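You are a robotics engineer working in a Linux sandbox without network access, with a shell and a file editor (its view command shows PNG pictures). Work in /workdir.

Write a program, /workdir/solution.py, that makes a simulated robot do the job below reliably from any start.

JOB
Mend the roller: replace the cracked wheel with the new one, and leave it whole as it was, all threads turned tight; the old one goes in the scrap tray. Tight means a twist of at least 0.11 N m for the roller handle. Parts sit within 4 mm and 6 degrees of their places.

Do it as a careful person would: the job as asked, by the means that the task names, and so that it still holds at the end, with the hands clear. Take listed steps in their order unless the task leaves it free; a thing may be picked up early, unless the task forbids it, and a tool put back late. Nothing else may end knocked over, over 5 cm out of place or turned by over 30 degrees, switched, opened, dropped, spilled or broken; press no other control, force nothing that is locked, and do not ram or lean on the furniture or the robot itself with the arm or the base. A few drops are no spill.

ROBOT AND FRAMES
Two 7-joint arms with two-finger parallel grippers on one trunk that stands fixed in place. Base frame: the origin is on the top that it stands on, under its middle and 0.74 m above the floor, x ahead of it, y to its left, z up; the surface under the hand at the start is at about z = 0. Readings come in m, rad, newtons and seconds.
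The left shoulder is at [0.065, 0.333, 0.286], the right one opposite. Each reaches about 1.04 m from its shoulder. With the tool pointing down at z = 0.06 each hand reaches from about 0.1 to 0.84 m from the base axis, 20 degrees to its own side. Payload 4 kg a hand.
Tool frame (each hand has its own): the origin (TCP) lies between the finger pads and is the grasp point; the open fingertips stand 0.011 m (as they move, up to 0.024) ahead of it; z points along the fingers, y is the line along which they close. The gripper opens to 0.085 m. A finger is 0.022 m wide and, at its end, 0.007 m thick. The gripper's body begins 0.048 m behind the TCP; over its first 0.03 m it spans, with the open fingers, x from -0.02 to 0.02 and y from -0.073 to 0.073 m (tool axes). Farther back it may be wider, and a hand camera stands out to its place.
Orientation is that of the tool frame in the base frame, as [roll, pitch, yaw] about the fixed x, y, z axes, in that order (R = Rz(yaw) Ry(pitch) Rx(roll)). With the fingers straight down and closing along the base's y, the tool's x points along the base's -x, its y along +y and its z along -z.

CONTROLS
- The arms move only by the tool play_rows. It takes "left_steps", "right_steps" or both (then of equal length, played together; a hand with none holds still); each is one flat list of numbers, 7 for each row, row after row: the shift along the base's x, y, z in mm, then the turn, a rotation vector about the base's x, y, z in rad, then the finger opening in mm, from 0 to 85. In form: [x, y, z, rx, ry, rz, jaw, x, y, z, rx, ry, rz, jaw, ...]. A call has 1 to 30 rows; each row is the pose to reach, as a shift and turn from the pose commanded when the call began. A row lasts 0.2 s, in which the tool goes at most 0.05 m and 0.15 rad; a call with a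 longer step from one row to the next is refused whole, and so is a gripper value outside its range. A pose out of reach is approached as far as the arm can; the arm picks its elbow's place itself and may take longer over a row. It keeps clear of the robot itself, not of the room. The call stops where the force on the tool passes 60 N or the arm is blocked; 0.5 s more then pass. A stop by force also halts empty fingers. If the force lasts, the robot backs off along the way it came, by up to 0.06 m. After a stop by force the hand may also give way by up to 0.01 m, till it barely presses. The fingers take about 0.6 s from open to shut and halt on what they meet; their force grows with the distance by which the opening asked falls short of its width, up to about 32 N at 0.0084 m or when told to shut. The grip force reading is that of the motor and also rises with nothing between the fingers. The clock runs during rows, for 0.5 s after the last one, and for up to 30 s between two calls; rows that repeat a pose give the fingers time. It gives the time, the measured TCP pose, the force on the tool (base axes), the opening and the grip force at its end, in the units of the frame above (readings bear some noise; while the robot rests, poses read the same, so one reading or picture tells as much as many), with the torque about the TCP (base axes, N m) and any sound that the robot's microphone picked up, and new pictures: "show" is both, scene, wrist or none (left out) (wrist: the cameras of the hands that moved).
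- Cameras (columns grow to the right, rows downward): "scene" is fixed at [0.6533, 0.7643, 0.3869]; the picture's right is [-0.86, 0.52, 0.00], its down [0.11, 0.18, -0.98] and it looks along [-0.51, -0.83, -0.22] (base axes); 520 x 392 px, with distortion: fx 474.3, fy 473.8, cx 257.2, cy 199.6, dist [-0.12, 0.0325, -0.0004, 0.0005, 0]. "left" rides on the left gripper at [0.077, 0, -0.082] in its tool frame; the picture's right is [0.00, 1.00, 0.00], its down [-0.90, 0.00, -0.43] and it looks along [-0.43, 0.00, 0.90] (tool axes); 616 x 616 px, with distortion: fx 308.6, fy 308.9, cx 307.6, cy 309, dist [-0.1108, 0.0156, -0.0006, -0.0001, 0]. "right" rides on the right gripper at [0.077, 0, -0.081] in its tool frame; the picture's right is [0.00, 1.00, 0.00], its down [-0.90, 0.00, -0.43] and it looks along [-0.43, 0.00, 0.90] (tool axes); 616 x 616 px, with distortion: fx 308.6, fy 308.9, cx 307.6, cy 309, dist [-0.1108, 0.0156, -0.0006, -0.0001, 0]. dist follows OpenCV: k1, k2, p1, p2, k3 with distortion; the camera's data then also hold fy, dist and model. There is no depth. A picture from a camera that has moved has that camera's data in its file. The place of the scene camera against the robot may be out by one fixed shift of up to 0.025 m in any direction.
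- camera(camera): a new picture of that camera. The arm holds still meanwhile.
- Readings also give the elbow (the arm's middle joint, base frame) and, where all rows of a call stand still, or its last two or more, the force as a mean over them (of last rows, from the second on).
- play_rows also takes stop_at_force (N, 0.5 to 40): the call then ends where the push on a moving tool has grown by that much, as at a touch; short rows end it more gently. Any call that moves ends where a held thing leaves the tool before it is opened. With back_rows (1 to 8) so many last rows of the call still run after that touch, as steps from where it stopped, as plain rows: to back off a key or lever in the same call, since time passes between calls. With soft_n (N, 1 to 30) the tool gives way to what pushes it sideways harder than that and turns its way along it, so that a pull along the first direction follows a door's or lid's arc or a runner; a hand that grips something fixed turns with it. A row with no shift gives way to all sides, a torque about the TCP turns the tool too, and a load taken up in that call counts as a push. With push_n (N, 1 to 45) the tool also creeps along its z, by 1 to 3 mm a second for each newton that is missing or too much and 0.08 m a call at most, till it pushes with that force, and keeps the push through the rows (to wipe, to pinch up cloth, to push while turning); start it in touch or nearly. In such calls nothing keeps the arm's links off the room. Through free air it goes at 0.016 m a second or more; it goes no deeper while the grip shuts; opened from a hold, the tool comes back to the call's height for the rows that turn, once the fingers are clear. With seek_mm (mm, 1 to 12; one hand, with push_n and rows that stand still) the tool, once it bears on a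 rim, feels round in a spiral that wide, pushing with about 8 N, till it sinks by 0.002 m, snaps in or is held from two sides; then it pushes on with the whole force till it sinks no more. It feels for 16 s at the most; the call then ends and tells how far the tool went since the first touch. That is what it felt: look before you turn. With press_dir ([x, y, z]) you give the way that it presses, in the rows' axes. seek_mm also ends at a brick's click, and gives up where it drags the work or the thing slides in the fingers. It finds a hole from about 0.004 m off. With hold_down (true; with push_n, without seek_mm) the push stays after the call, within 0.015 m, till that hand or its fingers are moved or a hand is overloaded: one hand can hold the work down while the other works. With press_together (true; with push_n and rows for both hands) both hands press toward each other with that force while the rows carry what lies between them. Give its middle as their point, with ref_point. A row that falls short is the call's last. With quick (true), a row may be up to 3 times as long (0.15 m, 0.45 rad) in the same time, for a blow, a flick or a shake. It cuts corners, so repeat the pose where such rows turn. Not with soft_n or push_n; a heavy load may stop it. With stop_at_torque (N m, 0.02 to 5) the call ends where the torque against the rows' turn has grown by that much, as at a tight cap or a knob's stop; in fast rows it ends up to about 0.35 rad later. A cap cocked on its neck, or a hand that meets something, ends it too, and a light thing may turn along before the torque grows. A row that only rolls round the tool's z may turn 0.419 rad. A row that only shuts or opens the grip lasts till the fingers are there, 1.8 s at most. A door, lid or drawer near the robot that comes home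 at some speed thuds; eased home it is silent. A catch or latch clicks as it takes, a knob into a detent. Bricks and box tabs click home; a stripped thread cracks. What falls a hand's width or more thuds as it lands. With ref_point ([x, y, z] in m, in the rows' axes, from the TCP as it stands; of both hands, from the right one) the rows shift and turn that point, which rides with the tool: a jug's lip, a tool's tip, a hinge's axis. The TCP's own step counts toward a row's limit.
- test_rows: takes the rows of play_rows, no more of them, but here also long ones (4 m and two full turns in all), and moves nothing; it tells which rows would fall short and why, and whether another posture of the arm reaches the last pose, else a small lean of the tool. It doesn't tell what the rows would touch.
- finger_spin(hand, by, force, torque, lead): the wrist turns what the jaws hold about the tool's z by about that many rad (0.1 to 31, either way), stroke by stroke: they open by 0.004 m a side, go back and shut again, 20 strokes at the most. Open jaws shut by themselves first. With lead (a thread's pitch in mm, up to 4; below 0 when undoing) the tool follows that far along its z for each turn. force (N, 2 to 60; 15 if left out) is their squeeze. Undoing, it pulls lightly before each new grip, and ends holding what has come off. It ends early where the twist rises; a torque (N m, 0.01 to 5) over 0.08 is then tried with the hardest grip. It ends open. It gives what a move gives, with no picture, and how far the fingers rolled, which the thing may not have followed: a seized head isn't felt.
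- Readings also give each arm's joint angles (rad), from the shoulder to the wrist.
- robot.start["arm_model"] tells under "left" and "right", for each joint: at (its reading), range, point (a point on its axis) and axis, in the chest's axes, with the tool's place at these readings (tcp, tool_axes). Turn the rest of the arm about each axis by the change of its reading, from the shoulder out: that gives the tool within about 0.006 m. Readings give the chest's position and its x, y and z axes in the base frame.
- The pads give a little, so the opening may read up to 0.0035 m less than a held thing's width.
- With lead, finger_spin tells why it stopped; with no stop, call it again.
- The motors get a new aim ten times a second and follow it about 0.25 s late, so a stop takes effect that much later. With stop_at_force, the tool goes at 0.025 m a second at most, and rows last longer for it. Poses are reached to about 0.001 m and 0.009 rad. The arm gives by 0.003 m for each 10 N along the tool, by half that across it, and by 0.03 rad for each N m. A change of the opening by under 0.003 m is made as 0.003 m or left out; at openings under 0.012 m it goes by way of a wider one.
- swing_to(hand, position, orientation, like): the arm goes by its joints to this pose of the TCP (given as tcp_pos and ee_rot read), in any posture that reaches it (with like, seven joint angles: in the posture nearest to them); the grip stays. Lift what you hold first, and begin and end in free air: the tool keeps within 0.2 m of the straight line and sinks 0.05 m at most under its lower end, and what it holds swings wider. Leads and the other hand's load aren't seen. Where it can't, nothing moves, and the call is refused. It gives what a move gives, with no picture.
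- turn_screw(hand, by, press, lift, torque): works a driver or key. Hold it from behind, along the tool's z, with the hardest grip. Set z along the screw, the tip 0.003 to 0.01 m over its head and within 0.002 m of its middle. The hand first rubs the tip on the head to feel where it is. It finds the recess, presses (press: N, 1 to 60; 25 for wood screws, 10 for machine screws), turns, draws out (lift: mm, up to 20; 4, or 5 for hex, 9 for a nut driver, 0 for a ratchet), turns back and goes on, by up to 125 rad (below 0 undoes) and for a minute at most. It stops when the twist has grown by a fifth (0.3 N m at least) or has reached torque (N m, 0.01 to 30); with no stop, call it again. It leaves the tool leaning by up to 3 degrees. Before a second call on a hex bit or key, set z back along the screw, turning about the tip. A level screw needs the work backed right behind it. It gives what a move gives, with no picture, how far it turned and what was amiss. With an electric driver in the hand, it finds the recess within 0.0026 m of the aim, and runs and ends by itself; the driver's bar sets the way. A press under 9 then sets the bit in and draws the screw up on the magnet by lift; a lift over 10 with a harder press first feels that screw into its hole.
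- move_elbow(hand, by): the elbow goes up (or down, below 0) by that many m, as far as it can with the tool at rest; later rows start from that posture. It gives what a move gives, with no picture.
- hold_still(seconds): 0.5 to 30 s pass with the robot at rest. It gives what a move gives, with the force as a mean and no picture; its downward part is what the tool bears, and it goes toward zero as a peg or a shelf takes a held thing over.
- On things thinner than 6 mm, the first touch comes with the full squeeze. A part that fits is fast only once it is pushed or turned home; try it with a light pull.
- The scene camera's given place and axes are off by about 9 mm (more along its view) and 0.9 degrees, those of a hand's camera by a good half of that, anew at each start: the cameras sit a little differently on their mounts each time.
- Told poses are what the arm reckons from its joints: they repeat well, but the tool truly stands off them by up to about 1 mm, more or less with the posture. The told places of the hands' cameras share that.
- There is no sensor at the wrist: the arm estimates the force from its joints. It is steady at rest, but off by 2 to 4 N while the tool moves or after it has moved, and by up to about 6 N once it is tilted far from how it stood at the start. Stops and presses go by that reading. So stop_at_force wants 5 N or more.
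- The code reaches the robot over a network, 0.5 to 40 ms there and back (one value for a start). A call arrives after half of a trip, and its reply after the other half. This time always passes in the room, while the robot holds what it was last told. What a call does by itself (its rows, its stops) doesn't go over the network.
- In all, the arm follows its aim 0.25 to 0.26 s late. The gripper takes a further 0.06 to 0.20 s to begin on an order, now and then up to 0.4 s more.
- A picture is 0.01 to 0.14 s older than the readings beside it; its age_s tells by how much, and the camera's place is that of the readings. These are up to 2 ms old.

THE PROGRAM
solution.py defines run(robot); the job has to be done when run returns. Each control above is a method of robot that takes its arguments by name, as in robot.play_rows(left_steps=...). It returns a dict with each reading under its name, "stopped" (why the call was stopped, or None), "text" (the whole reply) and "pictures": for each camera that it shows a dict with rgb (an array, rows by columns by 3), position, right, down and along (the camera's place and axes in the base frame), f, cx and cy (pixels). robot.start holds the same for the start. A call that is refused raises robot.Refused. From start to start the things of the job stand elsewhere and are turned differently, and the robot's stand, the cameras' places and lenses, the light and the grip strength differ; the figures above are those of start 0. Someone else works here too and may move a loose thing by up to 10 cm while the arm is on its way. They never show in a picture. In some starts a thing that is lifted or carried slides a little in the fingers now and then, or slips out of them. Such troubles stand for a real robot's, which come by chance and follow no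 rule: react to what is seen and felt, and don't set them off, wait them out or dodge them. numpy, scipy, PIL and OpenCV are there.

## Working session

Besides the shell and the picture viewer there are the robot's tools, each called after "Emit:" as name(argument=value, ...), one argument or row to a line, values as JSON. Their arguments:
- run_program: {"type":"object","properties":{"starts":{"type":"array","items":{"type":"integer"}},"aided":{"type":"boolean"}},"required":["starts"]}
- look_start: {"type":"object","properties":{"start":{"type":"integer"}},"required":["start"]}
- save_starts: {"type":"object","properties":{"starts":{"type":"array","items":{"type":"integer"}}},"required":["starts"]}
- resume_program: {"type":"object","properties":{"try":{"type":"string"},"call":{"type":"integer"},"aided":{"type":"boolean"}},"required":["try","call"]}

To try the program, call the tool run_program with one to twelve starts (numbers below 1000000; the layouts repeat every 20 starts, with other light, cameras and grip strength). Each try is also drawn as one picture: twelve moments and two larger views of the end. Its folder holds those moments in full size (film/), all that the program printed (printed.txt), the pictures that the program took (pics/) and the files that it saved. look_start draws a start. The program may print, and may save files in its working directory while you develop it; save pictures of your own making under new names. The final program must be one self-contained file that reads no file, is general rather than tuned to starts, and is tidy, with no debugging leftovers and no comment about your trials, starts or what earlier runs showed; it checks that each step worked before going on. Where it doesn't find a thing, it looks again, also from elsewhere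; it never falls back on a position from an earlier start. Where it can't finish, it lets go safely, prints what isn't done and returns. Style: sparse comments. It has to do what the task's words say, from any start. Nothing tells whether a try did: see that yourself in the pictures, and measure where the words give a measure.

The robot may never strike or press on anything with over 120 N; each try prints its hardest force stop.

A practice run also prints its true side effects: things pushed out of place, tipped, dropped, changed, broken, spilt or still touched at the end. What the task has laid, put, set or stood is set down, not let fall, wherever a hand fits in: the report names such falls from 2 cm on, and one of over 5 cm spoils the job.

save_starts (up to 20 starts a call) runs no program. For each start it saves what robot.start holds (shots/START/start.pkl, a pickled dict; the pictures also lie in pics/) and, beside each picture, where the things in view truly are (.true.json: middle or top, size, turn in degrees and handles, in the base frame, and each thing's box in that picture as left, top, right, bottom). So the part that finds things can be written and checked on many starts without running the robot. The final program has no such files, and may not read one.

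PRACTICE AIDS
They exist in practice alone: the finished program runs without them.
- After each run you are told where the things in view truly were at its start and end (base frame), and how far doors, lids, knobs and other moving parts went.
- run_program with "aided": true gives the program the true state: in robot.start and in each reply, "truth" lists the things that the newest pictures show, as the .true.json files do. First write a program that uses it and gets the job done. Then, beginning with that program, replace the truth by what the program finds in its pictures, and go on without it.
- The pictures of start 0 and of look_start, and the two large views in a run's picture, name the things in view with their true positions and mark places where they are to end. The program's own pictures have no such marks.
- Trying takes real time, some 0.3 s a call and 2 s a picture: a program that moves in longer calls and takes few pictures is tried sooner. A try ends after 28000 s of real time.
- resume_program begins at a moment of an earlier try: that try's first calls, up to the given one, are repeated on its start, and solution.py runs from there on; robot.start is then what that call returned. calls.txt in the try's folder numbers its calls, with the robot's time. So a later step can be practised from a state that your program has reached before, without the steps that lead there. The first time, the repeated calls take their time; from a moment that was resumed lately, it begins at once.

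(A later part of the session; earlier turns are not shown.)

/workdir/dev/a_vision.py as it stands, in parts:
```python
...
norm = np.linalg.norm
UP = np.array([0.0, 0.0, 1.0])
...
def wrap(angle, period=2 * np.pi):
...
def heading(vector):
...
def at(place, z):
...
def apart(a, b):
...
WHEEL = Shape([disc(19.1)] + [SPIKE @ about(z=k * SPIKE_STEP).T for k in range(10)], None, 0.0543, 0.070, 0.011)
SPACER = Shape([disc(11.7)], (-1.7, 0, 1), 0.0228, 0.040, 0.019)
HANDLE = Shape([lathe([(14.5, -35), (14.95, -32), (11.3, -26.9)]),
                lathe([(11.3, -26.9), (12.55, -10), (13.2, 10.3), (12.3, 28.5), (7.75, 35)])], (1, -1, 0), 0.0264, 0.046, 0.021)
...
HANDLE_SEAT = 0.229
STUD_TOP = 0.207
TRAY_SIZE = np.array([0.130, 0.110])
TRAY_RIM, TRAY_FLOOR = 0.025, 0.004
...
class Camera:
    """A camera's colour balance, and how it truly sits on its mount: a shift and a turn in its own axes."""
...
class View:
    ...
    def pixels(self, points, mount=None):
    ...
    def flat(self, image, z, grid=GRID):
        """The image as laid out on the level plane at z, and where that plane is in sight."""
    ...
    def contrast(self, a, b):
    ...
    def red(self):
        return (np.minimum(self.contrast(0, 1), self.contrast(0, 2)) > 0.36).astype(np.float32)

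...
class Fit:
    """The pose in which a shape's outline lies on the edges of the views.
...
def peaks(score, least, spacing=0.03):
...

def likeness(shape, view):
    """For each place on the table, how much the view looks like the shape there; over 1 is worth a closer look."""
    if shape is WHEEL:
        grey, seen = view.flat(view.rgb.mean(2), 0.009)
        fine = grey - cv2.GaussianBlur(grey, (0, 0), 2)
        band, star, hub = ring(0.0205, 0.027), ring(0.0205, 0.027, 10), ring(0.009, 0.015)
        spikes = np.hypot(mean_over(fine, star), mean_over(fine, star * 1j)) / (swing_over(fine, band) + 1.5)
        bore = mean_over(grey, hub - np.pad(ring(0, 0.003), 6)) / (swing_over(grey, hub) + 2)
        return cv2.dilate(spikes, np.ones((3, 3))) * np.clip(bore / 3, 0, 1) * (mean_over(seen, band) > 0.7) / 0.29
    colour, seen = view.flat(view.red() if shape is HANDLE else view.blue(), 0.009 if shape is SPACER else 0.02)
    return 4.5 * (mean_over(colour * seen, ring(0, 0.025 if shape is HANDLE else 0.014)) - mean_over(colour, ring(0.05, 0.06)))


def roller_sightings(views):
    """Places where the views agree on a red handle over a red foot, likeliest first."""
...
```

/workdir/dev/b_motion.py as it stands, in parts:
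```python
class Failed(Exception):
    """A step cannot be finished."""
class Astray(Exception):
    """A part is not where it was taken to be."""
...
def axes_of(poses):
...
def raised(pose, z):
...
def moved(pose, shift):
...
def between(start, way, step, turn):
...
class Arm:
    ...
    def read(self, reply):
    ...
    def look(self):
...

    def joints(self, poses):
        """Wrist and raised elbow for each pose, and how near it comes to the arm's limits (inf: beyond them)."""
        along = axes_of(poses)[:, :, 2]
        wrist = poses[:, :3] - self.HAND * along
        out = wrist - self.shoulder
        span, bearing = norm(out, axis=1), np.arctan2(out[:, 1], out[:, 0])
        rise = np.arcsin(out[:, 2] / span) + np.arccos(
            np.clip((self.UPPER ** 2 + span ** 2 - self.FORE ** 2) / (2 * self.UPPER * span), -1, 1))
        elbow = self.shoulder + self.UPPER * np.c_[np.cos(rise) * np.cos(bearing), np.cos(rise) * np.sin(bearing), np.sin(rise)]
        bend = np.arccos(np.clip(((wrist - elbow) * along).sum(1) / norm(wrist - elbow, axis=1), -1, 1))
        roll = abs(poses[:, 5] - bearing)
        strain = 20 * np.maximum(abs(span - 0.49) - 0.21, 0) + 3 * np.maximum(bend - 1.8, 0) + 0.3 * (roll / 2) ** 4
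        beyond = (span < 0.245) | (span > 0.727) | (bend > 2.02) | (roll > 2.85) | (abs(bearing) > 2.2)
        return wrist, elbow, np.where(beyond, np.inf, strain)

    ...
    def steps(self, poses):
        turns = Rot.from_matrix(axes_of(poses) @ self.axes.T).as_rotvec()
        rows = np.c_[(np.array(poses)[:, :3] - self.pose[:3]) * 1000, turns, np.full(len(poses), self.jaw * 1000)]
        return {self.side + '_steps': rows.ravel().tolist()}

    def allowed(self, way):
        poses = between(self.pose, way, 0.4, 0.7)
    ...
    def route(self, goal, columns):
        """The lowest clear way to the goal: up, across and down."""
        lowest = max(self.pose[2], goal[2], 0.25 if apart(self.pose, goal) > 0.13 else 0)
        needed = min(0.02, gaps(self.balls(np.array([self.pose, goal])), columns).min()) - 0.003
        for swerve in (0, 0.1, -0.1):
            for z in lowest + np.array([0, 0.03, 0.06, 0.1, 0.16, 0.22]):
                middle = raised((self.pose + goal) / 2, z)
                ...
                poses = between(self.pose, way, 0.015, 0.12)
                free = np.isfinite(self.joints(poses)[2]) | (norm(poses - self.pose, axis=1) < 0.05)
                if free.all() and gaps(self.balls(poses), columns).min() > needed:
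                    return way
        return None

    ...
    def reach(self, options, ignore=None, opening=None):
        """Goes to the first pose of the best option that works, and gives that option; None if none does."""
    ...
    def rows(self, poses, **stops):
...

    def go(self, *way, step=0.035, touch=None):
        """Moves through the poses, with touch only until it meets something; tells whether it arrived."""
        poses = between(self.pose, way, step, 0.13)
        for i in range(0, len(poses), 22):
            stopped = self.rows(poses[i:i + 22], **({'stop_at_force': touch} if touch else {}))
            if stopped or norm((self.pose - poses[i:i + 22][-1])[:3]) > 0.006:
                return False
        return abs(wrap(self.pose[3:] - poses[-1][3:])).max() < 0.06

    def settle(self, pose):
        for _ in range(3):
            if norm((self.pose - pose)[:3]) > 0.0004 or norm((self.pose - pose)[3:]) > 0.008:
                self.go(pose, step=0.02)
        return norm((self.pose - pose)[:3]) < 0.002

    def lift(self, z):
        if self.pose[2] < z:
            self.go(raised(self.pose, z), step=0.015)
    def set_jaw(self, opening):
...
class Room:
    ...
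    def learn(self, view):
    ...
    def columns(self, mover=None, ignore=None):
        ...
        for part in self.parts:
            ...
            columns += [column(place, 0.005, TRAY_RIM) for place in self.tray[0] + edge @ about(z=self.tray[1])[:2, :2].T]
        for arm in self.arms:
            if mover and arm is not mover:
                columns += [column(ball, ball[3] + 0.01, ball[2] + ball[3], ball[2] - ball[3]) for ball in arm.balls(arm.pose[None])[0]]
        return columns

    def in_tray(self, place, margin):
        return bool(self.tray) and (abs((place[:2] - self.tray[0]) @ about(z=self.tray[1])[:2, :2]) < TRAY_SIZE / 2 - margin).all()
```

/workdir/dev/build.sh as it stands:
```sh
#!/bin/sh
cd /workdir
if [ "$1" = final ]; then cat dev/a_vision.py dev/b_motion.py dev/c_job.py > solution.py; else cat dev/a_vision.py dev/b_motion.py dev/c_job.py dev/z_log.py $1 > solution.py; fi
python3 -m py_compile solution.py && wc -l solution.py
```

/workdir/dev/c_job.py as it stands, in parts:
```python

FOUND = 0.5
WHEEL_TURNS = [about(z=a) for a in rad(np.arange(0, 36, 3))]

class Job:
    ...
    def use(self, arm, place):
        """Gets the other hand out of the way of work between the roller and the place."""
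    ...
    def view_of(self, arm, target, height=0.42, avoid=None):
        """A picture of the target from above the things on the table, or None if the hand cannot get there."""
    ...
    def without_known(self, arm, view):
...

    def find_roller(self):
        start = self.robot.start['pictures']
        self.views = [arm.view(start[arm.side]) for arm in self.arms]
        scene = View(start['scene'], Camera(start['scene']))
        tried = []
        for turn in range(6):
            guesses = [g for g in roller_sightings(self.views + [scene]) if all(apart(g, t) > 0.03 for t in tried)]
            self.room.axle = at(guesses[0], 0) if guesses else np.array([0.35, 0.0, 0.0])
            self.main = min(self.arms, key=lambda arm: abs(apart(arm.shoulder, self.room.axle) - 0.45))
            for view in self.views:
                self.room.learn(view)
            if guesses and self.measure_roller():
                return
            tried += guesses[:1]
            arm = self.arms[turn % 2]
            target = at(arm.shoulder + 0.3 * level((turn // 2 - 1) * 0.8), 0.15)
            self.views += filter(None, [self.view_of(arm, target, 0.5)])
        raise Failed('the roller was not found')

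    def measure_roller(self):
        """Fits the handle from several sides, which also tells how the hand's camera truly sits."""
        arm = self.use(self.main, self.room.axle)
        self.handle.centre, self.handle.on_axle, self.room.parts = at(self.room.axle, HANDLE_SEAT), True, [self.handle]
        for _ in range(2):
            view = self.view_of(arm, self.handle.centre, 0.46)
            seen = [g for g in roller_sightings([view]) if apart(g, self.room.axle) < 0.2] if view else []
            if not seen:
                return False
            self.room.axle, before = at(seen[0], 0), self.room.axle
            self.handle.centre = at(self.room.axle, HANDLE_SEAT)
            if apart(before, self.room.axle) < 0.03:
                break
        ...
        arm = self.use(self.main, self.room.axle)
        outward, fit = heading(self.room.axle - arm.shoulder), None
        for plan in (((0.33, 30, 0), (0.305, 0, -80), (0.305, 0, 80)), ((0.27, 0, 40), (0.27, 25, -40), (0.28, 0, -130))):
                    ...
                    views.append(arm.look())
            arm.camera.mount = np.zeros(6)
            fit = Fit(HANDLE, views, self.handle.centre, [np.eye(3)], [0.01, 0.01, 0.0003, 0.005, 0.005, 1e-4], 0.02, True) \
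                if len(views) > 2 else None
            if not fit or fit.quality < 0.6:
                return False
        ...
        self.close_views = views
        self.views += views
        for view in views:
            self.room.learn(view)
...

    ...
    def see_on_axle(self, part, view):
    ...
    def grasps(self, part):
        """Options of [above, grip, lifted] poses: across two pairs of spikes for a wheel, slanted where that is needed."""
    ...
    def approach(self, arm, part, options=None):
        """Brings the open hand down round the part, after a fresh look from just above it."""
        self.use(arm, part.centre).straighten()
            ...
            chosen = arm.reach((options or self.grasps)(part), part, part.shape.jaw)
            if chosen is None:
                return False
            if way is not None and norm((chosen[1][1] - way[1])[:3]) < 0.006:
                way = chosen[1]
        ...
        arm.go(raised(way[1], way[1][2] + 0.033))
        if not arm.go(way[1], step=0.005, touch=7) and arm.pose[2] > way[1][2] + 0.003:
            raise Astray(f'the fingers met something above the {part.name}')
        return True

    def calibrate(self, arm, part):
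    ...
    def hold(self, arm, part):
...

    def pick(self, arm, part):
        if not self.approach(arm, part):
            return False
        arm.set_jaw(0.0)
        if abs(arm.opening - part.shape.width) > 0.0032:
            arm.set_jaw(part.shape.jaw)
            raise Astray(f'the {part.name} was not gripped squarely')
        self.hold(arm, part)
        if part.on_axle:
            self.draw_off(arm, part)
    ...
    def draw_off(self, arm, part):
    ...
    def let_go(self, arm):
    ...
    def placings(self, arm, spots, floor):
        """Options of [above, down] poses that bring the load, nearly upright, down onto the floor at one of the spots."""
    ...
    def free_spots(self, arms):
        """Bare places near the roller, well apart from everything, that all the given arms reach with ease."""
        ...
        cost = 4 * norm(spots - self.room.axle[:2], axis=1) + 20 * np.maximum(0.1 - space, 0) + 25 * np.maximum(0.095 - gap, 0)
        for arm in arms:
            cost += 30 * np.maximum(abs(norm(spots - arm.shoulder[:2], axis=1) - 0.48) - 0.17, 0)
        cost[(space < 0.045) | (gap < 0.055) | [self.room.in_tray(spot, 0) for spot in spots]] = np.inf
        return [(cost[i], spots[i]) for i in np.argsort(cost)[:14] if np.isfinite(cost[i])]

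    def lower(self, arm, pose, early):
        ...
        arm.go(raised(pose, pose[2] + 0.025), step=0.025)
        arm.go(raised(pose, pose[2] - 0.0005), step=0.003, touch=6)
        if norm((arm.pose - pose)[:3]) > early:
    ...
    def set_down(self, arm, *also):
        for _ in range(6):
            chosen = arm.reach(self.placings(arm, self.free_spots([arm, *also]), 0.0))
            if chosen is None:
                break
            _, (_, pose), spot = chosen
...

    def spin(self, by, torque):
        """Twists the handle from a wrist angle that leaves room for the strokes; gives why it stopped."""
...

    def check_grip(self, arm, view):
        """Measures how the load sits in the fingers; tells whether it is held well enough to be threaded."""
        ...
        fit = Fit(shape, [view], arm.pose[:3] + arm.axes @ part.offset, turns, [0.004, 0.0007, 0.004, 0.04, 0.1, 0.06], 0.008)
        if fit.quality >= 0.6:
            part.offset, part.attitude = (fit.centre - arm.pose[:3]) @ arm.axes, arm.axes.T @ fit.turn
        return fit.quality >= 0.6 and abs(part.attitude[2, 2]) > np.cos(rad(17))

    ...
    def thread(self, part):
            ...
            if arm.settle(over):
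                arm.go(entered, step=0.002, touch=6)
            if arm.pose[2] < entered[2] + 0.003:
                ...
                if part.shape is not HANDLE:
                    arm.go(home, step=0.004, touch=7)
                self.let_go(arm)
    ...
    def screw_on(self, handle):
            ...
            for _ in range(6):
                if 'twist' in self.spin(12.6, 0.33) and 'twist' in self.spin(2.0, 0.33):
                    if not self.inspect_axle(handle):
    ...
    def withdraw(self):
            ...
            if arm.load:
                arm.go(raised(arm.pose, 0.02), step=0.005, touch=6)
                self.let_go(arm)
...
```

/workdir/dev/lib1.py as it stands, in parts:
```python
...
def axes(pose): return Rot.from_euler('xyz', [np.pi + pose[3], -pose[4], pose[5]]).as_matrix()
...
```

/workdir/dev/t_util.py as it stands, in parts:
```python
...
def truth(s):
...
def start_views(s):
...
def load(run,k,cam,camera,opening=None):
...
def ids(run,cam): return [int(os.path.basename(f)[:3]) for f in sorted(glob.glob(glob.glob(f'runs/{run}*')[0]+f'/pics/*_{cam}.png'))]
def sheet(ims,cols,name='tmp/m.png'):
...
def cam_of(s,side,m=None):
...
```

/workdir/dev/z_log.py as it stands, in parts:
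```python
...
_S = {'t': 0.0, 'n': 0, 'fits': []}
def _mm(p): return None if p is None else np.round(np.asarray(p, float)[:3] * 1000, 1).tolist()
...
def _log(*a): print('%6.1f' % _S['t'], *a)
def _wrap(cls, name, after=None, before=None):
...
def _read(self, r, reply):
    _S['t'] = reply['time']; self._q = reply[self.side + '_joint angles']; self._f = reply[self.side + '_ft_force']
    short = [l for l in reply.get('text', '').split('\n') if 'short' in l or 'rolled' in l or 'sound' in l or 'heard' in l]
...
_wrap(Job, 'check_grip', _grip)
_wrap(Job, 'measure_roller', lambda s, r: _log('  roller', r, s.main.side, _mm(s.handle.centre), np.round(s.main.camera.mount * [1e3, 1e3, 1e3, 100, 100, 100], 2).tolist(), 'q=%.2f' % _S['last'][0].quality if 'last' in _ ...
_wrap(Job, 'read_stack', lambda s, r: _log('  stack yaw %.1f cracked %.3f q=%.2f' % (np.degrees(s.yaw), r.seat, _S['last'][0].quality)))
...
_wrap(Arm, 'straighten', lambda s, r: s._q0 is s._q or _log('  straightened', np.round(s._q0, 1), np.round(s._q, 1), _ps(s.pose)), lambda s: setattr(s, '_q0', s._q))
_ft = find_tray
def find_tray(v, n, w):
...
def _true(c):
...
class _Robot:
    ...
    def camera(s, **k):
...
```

```bash
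cd /workdir; python3 - <<'E'
import re
def sub(f, a, b, n=1):
    s=open(f).read(); assert s.count(a)>=1, (f,a); 
    if n==1: assert s.count(a)==1, (f,a,s.count(a))
    open(f,'w').write(s.replace(a,b))
A,B,C='dev/a_vision.py','dev/b_motion.py','dev/c_job.py'
sub(A,'''def likeness(shape, view):
    """For each place on the table, how much the view looks like the shape there; over 1 is worth a closer look."""''',
'''def likeness(shape, view, floor=0.0):
    """For each place on the floor, how much the view looks like the shape there; over 1 is worth a closer look."""''')
sub(A,"view.flat(view.rgb.mean(2), 0.009)","view.flat(view.rgb.mean(2), floor + 0.009)")
sub(A,"0.009 if shape is SPACER else 0.02)","floor + (0.009 if shape is SPACER else 0.02))")
sub(A,"STUD_TOP = 0.207\n","STUD_TOP, PITCH = 0.207, 0.00125\n")
sub(B,"def joints(self, poses):","def joints(self, poses, most_roll=2.85):")
sub(B,"(roll > 2.85)","(roll > most_roll)")
sub(B,"np.isfinite(self.joints(poses)[2]) |","np.isfinite(self.joints(poses, 3.6)[2]) |")
sub(B,"""        turns = Rot.from_matrix(axes_of(poses) @ self.axes.T).as_rotvec()
""","""        turns = Rot.from_matrix(axes_of(poses) @ self.axes.T).as_rotvec()
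        for before, turn in zip(turns, turns[1:]):
            if norm(turn - before) > np.pi:
                turn *= 1 - 2 * np.pi / norm(turn)
""")
sub(B,'''    def go(self, *way, step=0.035, touch=None):
        """Moves through the poses, with touch only until it meets something; tells whether it arrived."""
        poses = between(self.pose, way, step, 0.13)
        for i in range(0, len(poses), 22):
            stopped = self.rows(poses[i:i + 22], **({'stop_at_force': touch} if touch else {}))
            if stopped or norm((self.pose - poses[i:i + 22][-1])[:3]) > 0.006:
                return False
        return abs(wrap(self.pose[3:] - poses[-1][3:])).max() < 0.06
''','''    def go(self, *way, step=0.035, turn=0.13, **stops):
        """Moves through the poses; tells whether it arrived."""
        poses = between(self.pose, way, step, turn)
        for i in range(0, len(poses), 22):
            if self.rows(poses[i:i + 22], **stops) or norm((self.pose - poses[i:i + 22][-1])[:3]) > 0.006:
                return False
        return abs(wrap(self.pose[3:] - poses[-1][3:])).max() < 0.06

    def feel(self, goal, step, force=6):
        """Moves to the goal or until it meets something: a stop counts only if it comes again at the same place."""
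        for _ in range(6):
            before = self.pose
            if self.go(goal, step=step, stop_at_force=force):
                return True
            if norm((self.pose - before)[:3]) < 0.0012:
                break
        return False
''')
sub(C,"FOUND = 0.5\n","FOUND = 0.4\nSTROKE = 3.1\n")
s=open(C).read()
i=s.index("    def find_roller(self):"); j=s.index("        outward, fit = heading(self.room.axle - arm.shoulder), None")
s=s[:i]+'''    def find_roller(self):
        start = self.robot.start['pictures']
        self.views = [arm.view(start[arm.side]) for arm in self.arms]
        guesses = roller_sightings(self.views + [View(start['scene'], Camera(start['scene']))])
        guesses = [g for g in guesses if 0.05 < g[0] < 0.62 and abs(g[1]) < 0.45][:2]
        for guess in guesses + [(x, y) for x in (0.24, 0.48) for y in (0, 0.25, -0.25)]:
            self.expect_roller(guess)
            for view in self.views:
                self.room.learn(view)
            view = self.view_of(self.use(self.main, self.room.axle), self.handle.centre, 0.46)
            if view is None:
                continue
            self.views.append(view)
            for spot in peaks(likeness(HANDLE, view, HANDLE_SEAT - 0.02), 0.8)[:3]:
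                fit = Fit(HANDLE, [view], at(spot, HANDLE_SEAT), [np.eye(3)], HANDLE_DOUBT, 0.015)
                if fit.quality >= FOUND:
                    self.expect_roller(fit.centre)
                    if self.measure_roller(view):
                        return
        raise Failed('the roller was not found')

    def expect_roller(self, place):
        self.room.axle, self.room.parts = at(place, 0), [self.handle]
        self.handle.centre, self.handle.on_axle = at(place, HANDLE_SEAT), True
        self.main = min(self.arms, key=lambda arm: abs(apart(arm.shoulder, place) - 0.45))

    def measure_roller(self, first):
        """Fits the handle from several sides, which also tells how the hand's camera truly sits."""
        arm = self.use(self.main, self.room.axle)
        views = [first] if first.camera is arm.camera else []
'''+s[j:]
open(C,'w').write(s)
sub(C,"""            arm.camera.mount = np.zeros(6)
            fit = Fit(HANDLE, views, self.handle.centre, [np.eye(3)], [0.01, 0.01, 0.0003, 0.005, 0.005, 1e-4], 0.02, True) \\
                if len(views) > 2 else None
""","""            fit = Fit(HANDLE, views, self.handle.centre, [np.eye(3)], HANDLE_DOUBT, 0.02, True) if len(views) > 2 else None
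""")
sub(C,"STROKE = 3.1\n","STROKE = 3.1\nHANDLE_DOUBT = [0.01, 0.01, 0.0003, 0.005, 0.005, 1e-4]\n")
sub(C,"        self.views += views\n","        self.views += [view for view in views if view is not first]\n")
sub(C,'''        """Brings the open hand down round the part, after a fresh look from just above it."""''','''        """Brings the open hand down round the part, after a fresh look from just above; gives that pose, or None."""''')
sub(C,'''            if chosen is None:
                return False
            if way is not None and''','''            if chosen is None:
                return None
            if way is not None and''')
sub(C,'''        if not arm.go(way[1], step=0.005, touch=7) and arm.pose[2] > way[1][2] + 0.003:
            raise Astray(f'the fingers met something above the {part.name}')
        return True
''','''        if not arm.feel(way[1], 0.005) and arm.pose[2] > way[1][2] + 0.003:
            raise Astray(f'the fingers met something above the {part.name}')
        return way[1]
''')
sub(C,'''    def pick(self, arm, part):
        if not self.approach(arm, part):
            return False
        arm.set_jaw(0.0)
        if abs(arm.opening - part.shape.width) > 0.0032:
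            arm.set_jaw(part.shape.jaw)
            raise Astray(f'the {part.name} was not gripped squarely')
        self.hold(arm, part)
        if part.on_axle:''','''    def grip(self, arm, part):
        arm.set_jaw(0.0)
        if abs(arm.opening - part.shape.width) > 0.0032:
            arm.set_jaw(part.shape.jaw)
            raise Astray(f'the {part.name} was not gripped squarely')

    def pick(self, arm, part):
        if self.approach(arm, part) is None:
            return False
        self.grip(arm, part)
        self.hold(arm, part)
        if part.on_axle:''')
sub(C,'''        for _ in range(3):
            if arm.go(raised(arm.pose, clear), step=0.005, touch=12):
                part.on_axle = False
                return
        self.let_go(arm)
        raise Astray(f'the {part.name} stuck on the axle')
''','''        if not arm.feel(raised(arm.pose, clear), 0.005, 12):
            self.let_go(arm)
            raise Astray(f'the {part.name} stuck on the axle')
        part.on_axle = False
''')
sub(C,'''        for arm in arms:
            cost += 30 * np.maximum(abs(norm(spots - arm.shoulder[:2], axis=1) - 0.48) - 0.17, 0)
        cost[(space < 0.045) | (gap < 0.055) | [self.room.in_tray(spot, 0) for spot in spots]] = np.inf
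        return [(cost[i], spots[i]) for i in np.argsort(cost)[:14] if np.isfinite(cost[i])]
''','''        for arm in self.arms:
            out = norm(spots - arm.shoulder[:2], axis=1)
            cost += 30 * np.maximum(abs(out - 0.48) - 0.17, 0) if arm in arms else 10 * np.maximum(0.28 - out, 0)
        cost[(space < 0.045) | (gap < 0.055) | [self.room.in_tray(spot, 0) for spot in spots]] = np.inf
        best = []
        while len(best) < 12 and np.isfinite(cost.min()):
            best.append((cost.min(), spots[cost.argmin()]))
            cost[norm(spots - best[-1][1], axis=1) < 0.04] = np.inf
        return best
''')
sub(C,"arm.go(raised(pose, pose[2] - 0.0005), step=0.003, touch=6)","arm.feel(raised(pose, pose[2] - 0.0005), 0.003)")
sub(C,'''            chosen = arm.reach(self.placings(arm, self.free_spots([arm, *also]), 0.0))
            if chosen is None:
''','''            spots = self.free_spots([arm, *also])
            chosen = self.use(arm, spots[0][1]).reach(self.placings(arm, spots, 0.0)) if spots else None
            if chosen is None:
''')
s=open(C).read()
i=s.index("    def spin(self, by, torque):"); j=s.index("    def check_grip(self, arm, view):")
s=s[:i]+'''    def reach_handle(self, sense):
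        """Puts the open hand round the handle, at a wrist angle that leaves room for strokes that way (1: undoing)."""
        def with_strokes(part):
            return [(cost, way + [way[1] + np.r_[np.zeros(5), sense * sweep] for sweep in np.linspace(0.6, STROKE, 5)])
                    for cost, way in self.grasps(part)]

        pose = self.approach(self.main, self.handle, with_strokes)
        if pose is None:
            raise Failed('the handle is out of reach')
        return pose

    def unscrew(self):
        arm, handle = self.main, self.handle
        for _ in range(6):
            pose = self.reach_handle(1)
            turns_left = max(1.0, (handle.seat + 0.006 - handle.centre[2]) / PITCH)
            for _ in range(int(np.ceil(turns_left * 2 * np.pi / STROKE))):
                self.grip(arm, handle)
                pose = moved(pose, PITCH * STROKE / (2 * np.pi) * UP)
                arm.go(pose + np.r_[np.zeros(5), STROKE], turn=0.35)
                arm.set_jaw(0.037)
                arm.go(pose, turn=0.35)
            handle.centre[2] = min(pose[2] - HANDLE.depth, handle.seat + 0.005)
            if self.comes_off(arm, handle):
                self.draw_off(arm, handle)
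                return self.check_grip(arm, arm.look())
        raise Failed('the handle does not come off')

    def comes_off(self, arm, handle):
        """Lifts the handle a little; if the top wheel rises with it, the thread still holds and it is put back."""
        top, start = self.stack[-1], arm.pose
        self.grip(arm, handle)
        self.hold(arm, handle)
        self.see_on_axle(top, self.without_known(arm, arm.look()))
        arm.feel(moved(start, 0.011 * UP), 0.004, 12)
        rise, view = arm.pose[2] - start[2], self.without_known(arm, arm.look())
        stayed, rose = (best_shift(WHEEL, view, top.centre + z * UP, top.turn, 0.0015)[0] for z in (0, rise))
        if rise > 0.008 and stayed > rose:
            return True
        arm.feel(start, 0.003, 12)
        self.let_go(arm)
        arm.lift(handle.centre[2] + 0.056)
        return False

    def spin_on(self, by):
        """Does the handle up; tells whether it was stopped by the twist."""
        arm = self.main
        self.reach_handle(-1)
        stopped = arm.read(self.robot.finger_spin(hand=arm.side, by=by, force=20, lead=1000 * PITCH, torque=0.33))
        arm.set_jaw(HANDLE.jaw)
        arm.lift(self.handle.centre[2] + 0.056)
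        return 'twist' in stopped

'''+s[j:]
open(C,'w').write(s)
sub(C,"'twist' in self.spin(12.6, 0.33) and 'twist' in self.spin(2.0, 0.33)","self.spin_on(12.6) and self.spin_on(2.0)")
sub(C,"arm.go(entered, step=0.002, touch=6)","arm.feel(entered, 0.002)")
sub(C,"arm.go(home, step=0.004, touch=7)","arm.feel(home, 0.004)")
sub(C,"arm.go(raised(arm.pose, 0.02), step=0.005, touch=6)","arm.feel(raised(arm.pose, 0.015), 0.005)")
sub(C,"if fit.quality >= 0.6:\n            part.offset","if fit.quality >= 0.5:\n            part.offset")
sub(C,"return fit.quality >= 0.6 and abs","return fit.quality >= 0.5 and abs")
Z='dev/z_log.py'
sub(Z,"_wrap(Job, 'measure_roller', lambda s, r: _log(","_wrap(Job, 'measure_roller', lambda s, r, v: _log(")
sub(Z,"_ft = find_tray","""_bs = best_shift
def best_shift(*a):
    r = _bs(*a)
    if a[4] == 0.0015: _log('  shift score %.2f' % r[0], r[1], _mm(a[2]), _true(a[2]))
    return r
_ft = find_tray""")
sub(Z,"    _S['t'] = reply['time'];","    _S['t'] = reply['time'];")
E
grep -n "touch=" dev/*.py | grep -v "^dev/e\|lib"; dev/build.sh
cat > dev/t5.py <<'E'
exec(open('dev/t_util.py').read())
for run,s,cam in (('008_start0',0,'right'),('008_start6',6,'right'),('008_start17',17,'left'),('007_start3',3,'left')):
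    c=cam_of(s,cam)
    for k in ids(run,cam)[1:4]:
        v=load(run,k,cam,c,0.085)
        L=likeness(HANDLE,v,HANDLE_SEAT-0.02)
        for g in peaks(L,0.8)[:3]:
            f=Fit(HANDLE,[v],at(g,HANDLE_SEAT),[np.eye(3)],[0.01, 0.01, 0.0003, 0.005, 0.005, 1e-4],0.015)
            print(run,k,np.round(v.place,2),np.round(g*1000),'%.2f'%L.max(),np.round(f.centre*1000,1),'%.2f'%f.quality,truth(s)['roller handle'])
E
python3 dev/t5.py
```

```text
1447 solution.py
008_start17 7 [ 0.2  -0.05  0.46] [184. -50.] 1.13 [196.2 -47.6 229. ] 1.00 [ 0.198 -0.05   0.229]
008_start17 11 [ 0.21 -0.07  0.44] [184. -54.] 1.34 [194.8 -49.9 229. ] 1.00 [ 0.198 -0.05   0.229]
008_start17 16 [ 0.13 -0.08  0.39] [204. -44.] 2.24 [198.5 -47.4 229.1] 0.98 [ 0.198 -0.05   0.229]
007_start3 7 [ 0.2  -0.05  0.46] [194. -50.] 0.82 [204.8 -49.6 229. ] 1.00 [ 0.198 -0.05   0.229]
007_start3 11 [ 0.22 -0.07  0.44] [192. -48.] 1.49 [201.8 -43.2 229.1] 1.00 [ 0.198 -0.05   0.229]
007_start3 16 [ 0.15 -0.09  0.39] [206. -50.] 2.29 [203.8 -53.  229.3] 0.76 [ 0.198 -0.05   0.229]
```

```bash
cd /workdir; ls runs/008_start0/pics/*right.png runs/008_start6/pics/*right.png; python3 - <<'E'
exec(open('dev/t_util.py').read())
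ims=[]
for run,s,cam in (('008_start0',0,'right'),('008_start6',6,'right'),('007_start3',3,'left')):
    c=cam_of(s,cam); v=load(run,ids(run,cam)[1],cam,c,0.085)
    u=v.pixels(truth(s)['roller handle']).astype(int); print(u, c.balance)
    sl=np.s_[u[1]-50:u[1]+50,u[0]-50:u[0]+50]
    ims.append(cv2.resize(v.lens['rgb'][sl],None,fx=4,fy=4,interpolation=cv2.INTER_NEAREST))
    m=np.minimum(v.contrast(0,1),v.contrast(0,2))[sl]
    ims.append(cv2.resize(np.uint8(np.dstack([np.clip(m*500,0,255),(m>0.36)*120,(m>0.2)*120])),None,fx=4,fy=4,interpolation=cv2.INTER_NEAREST))
sheet(ims[::2]+ims[1::2],3)
E
```

```text
runs/008_start0/pics/000_right.png
runs/008_start0/pics/007_right.png
runs/008_start0/pics/018_right.png
runs/008_start0/pics/027_right.png
runs/008_start0/pics/037_right.png
runs/008_start6/pics/000_right.png
runs/008_start6/pics/007_right.png
runs/008_start6/pics/016_right.png
runs/008_start6/pics/021_right.png
runs/008_start6/pics/030_right.png
runs/008_start6/pics/040_right.png
[311 247] [0.97720796 0.98214287 1.0433333 ]
[297 249] [1.0285187  0.98753893 0.98717946]
[312 257] [0.9890707 0.996124  1.01487  ]
```

View /workdir/tmp/m.png

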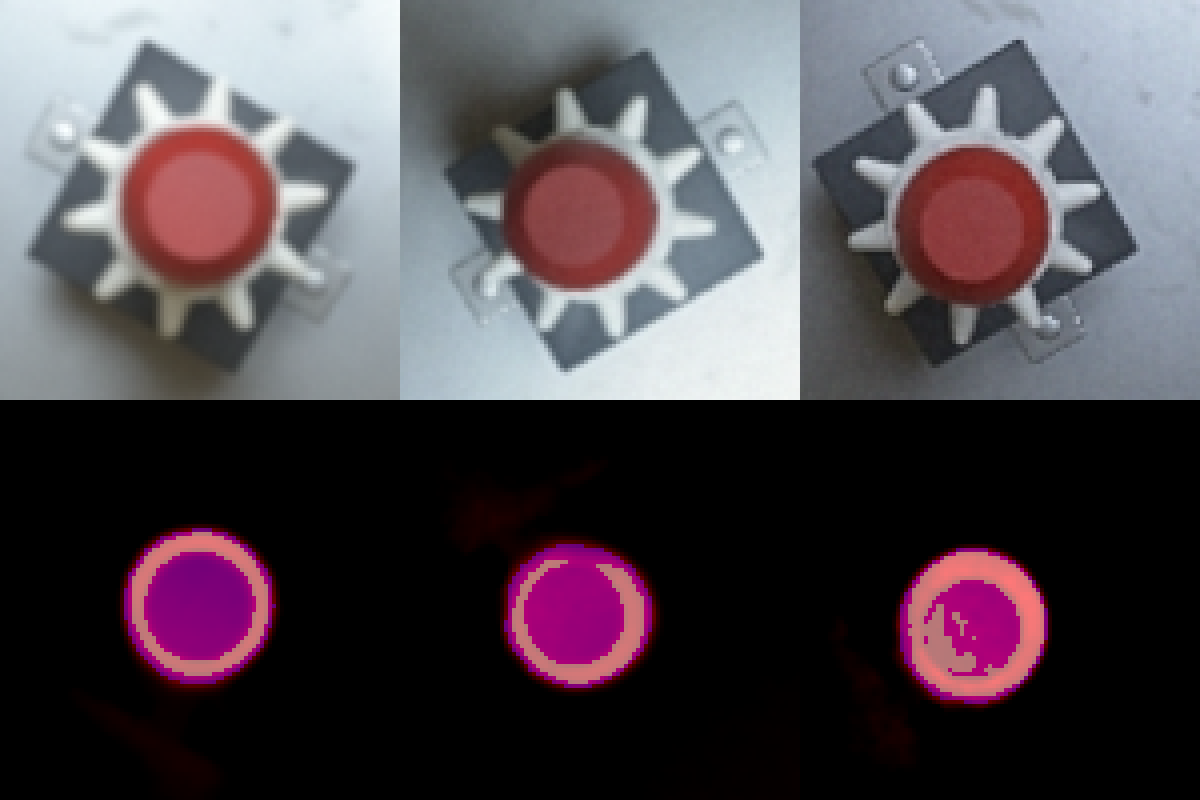

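```bash
cd /workdir; python3 - <<'E'
s=open('dev/a_vision.py').read()
a="return (np.minimum(self.contrast(0, 1), self.contrast(0, 2)) > 0.36).astype(np.float32)"
assert a in s
open('dev/a_vision.py','w').write(s.replace(a,"return (self.contrast(0, 1) - 1.5 * abs(self.contrast(1, 2)) > 0.15).astype(np.float32)"))
E
python3 dev/t5.py; python3 - <<'E'
exec(open('dev/t_util.py').read())
ims=[]
for s in range(20):
    V=start_views(s); g=[x for x in roller_sightings(list(V.values())) if 0.05 < x[0] < 0.62 and abs(x[1]) < 0.45]
    print(s,[int(1000*apart(x,truth(s)['roller handle'])) for x in g], end='; ')
    if s in (0,3,6,12,16,9):
        for k in ('left','right','scene'):
            im=V[k].lens['rgb'].copy(); im[V[k].red()>0]=(0,255,0); ims.append(cv2.resize(im,(260,260),interpolation=cv2.INTER_AREA))
sheet(ims,6)
E
```

```text
008_start0 7 [0.2  0.05 0.46] [190.  48.] 1.45 [199.4  51.2 229. ] 1.00 [0.2   0.052 0.229]
008_start6 7 [ 0.51 -0.06  0.46] [484. -54.] 1.33 [496.3 -51.9 229. ] 0.69 [ 0.5   -0.052  0.229]
008_start17 7 [ 0.2  -0.05  0.46] [186. -52.] 1.38 [196.2 -47.6 229. ] 1.00 [ 0.198 -0.05   0.229]
008_start17 11 [ 0.21 -0.07  0.44] [184. -52.] 1.70 [194.8 -49.9 229. ] 1.00 [ 0.198 -0.05   0.229]
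008_start17 16 [ 0.13 -0.08  0.39] [202. -44.] 2.90 [198.5 -47.4 229.1] 0.98 [ 0.198 -0.05   0.229]
007_start3 7 [ 0.2  -0.05  0.46] [196. -52.] 1.46 [204.8 -49.6 229. ] 1.00 [ 0.198 -0.05   0.229]
007_start3 11 [ 0.22 -0.07  0.44] [194. -48.] 1.90 [201.8 -43.2 229.1] 1.00 [ 0.198 -0.05   0.229]
007_start3 16 [ 0.15 -0.09  0.39] [208. -50.] 2.94 [203.9 -53.  229.3] 0.74 [ 0.198 -0.05   0.229]
0 [2]; 1 [7]; 2 [18]; 3 [4, 353]; 4 [6, 365]; 5 [8, 337]; 6 [4]; 7 [2]; 8 [4]; 9 [4]; 10 [145, 16, 147, 322, 174]; 11 [11, 176]; 12 [94]; 13 [4, 285, 360]; 14 [4, 113]; 15 [4]; 16 [131, 334, 536, 415, 161]; 17 [5, 359]; 18 [12]; 19 [4, 409, 335]; 
```

View /workdir/tmp/m.png

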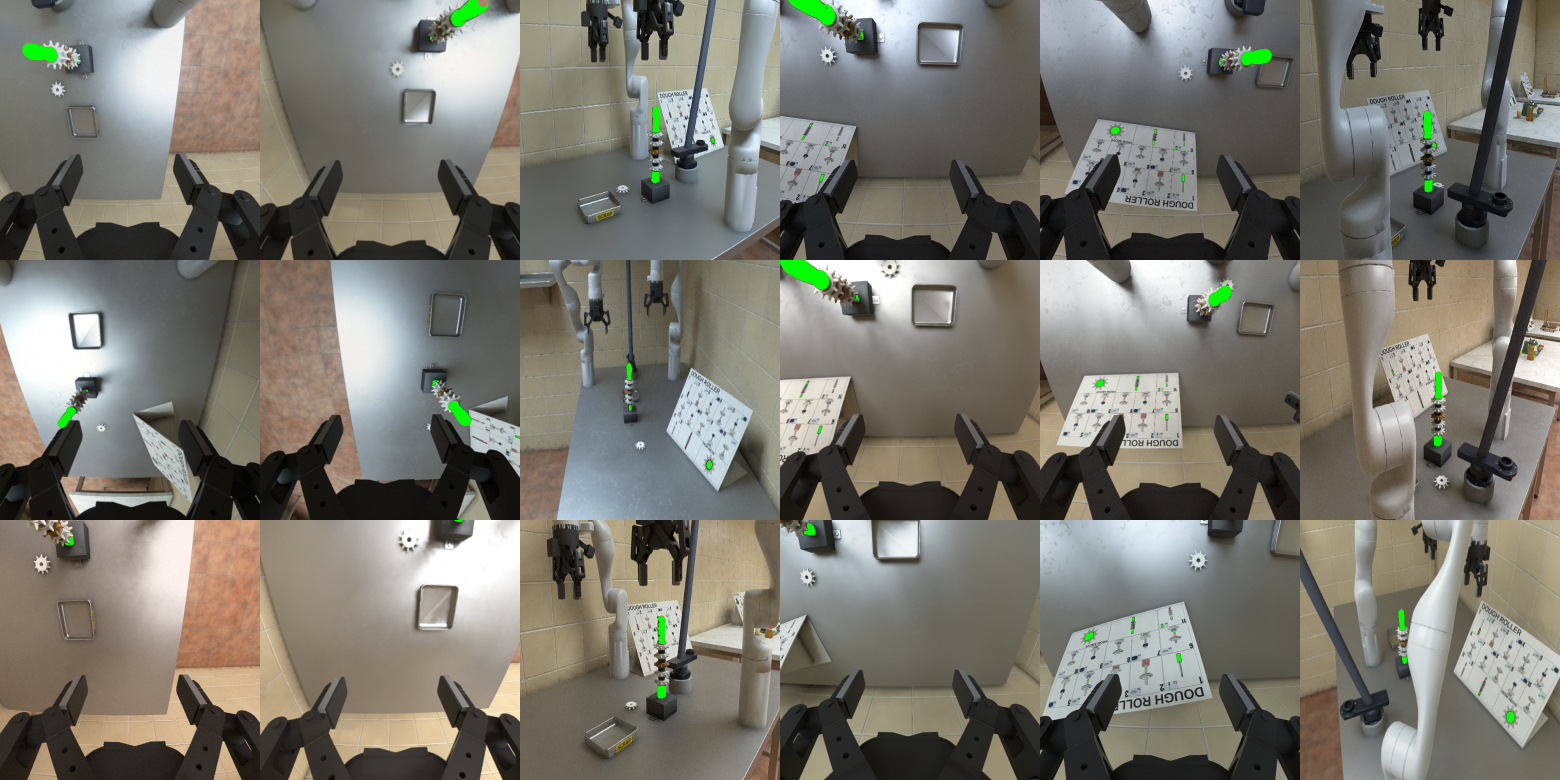

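```bash
cd /workdir; dev/build.sh
```

```text
1447 solution.py
```

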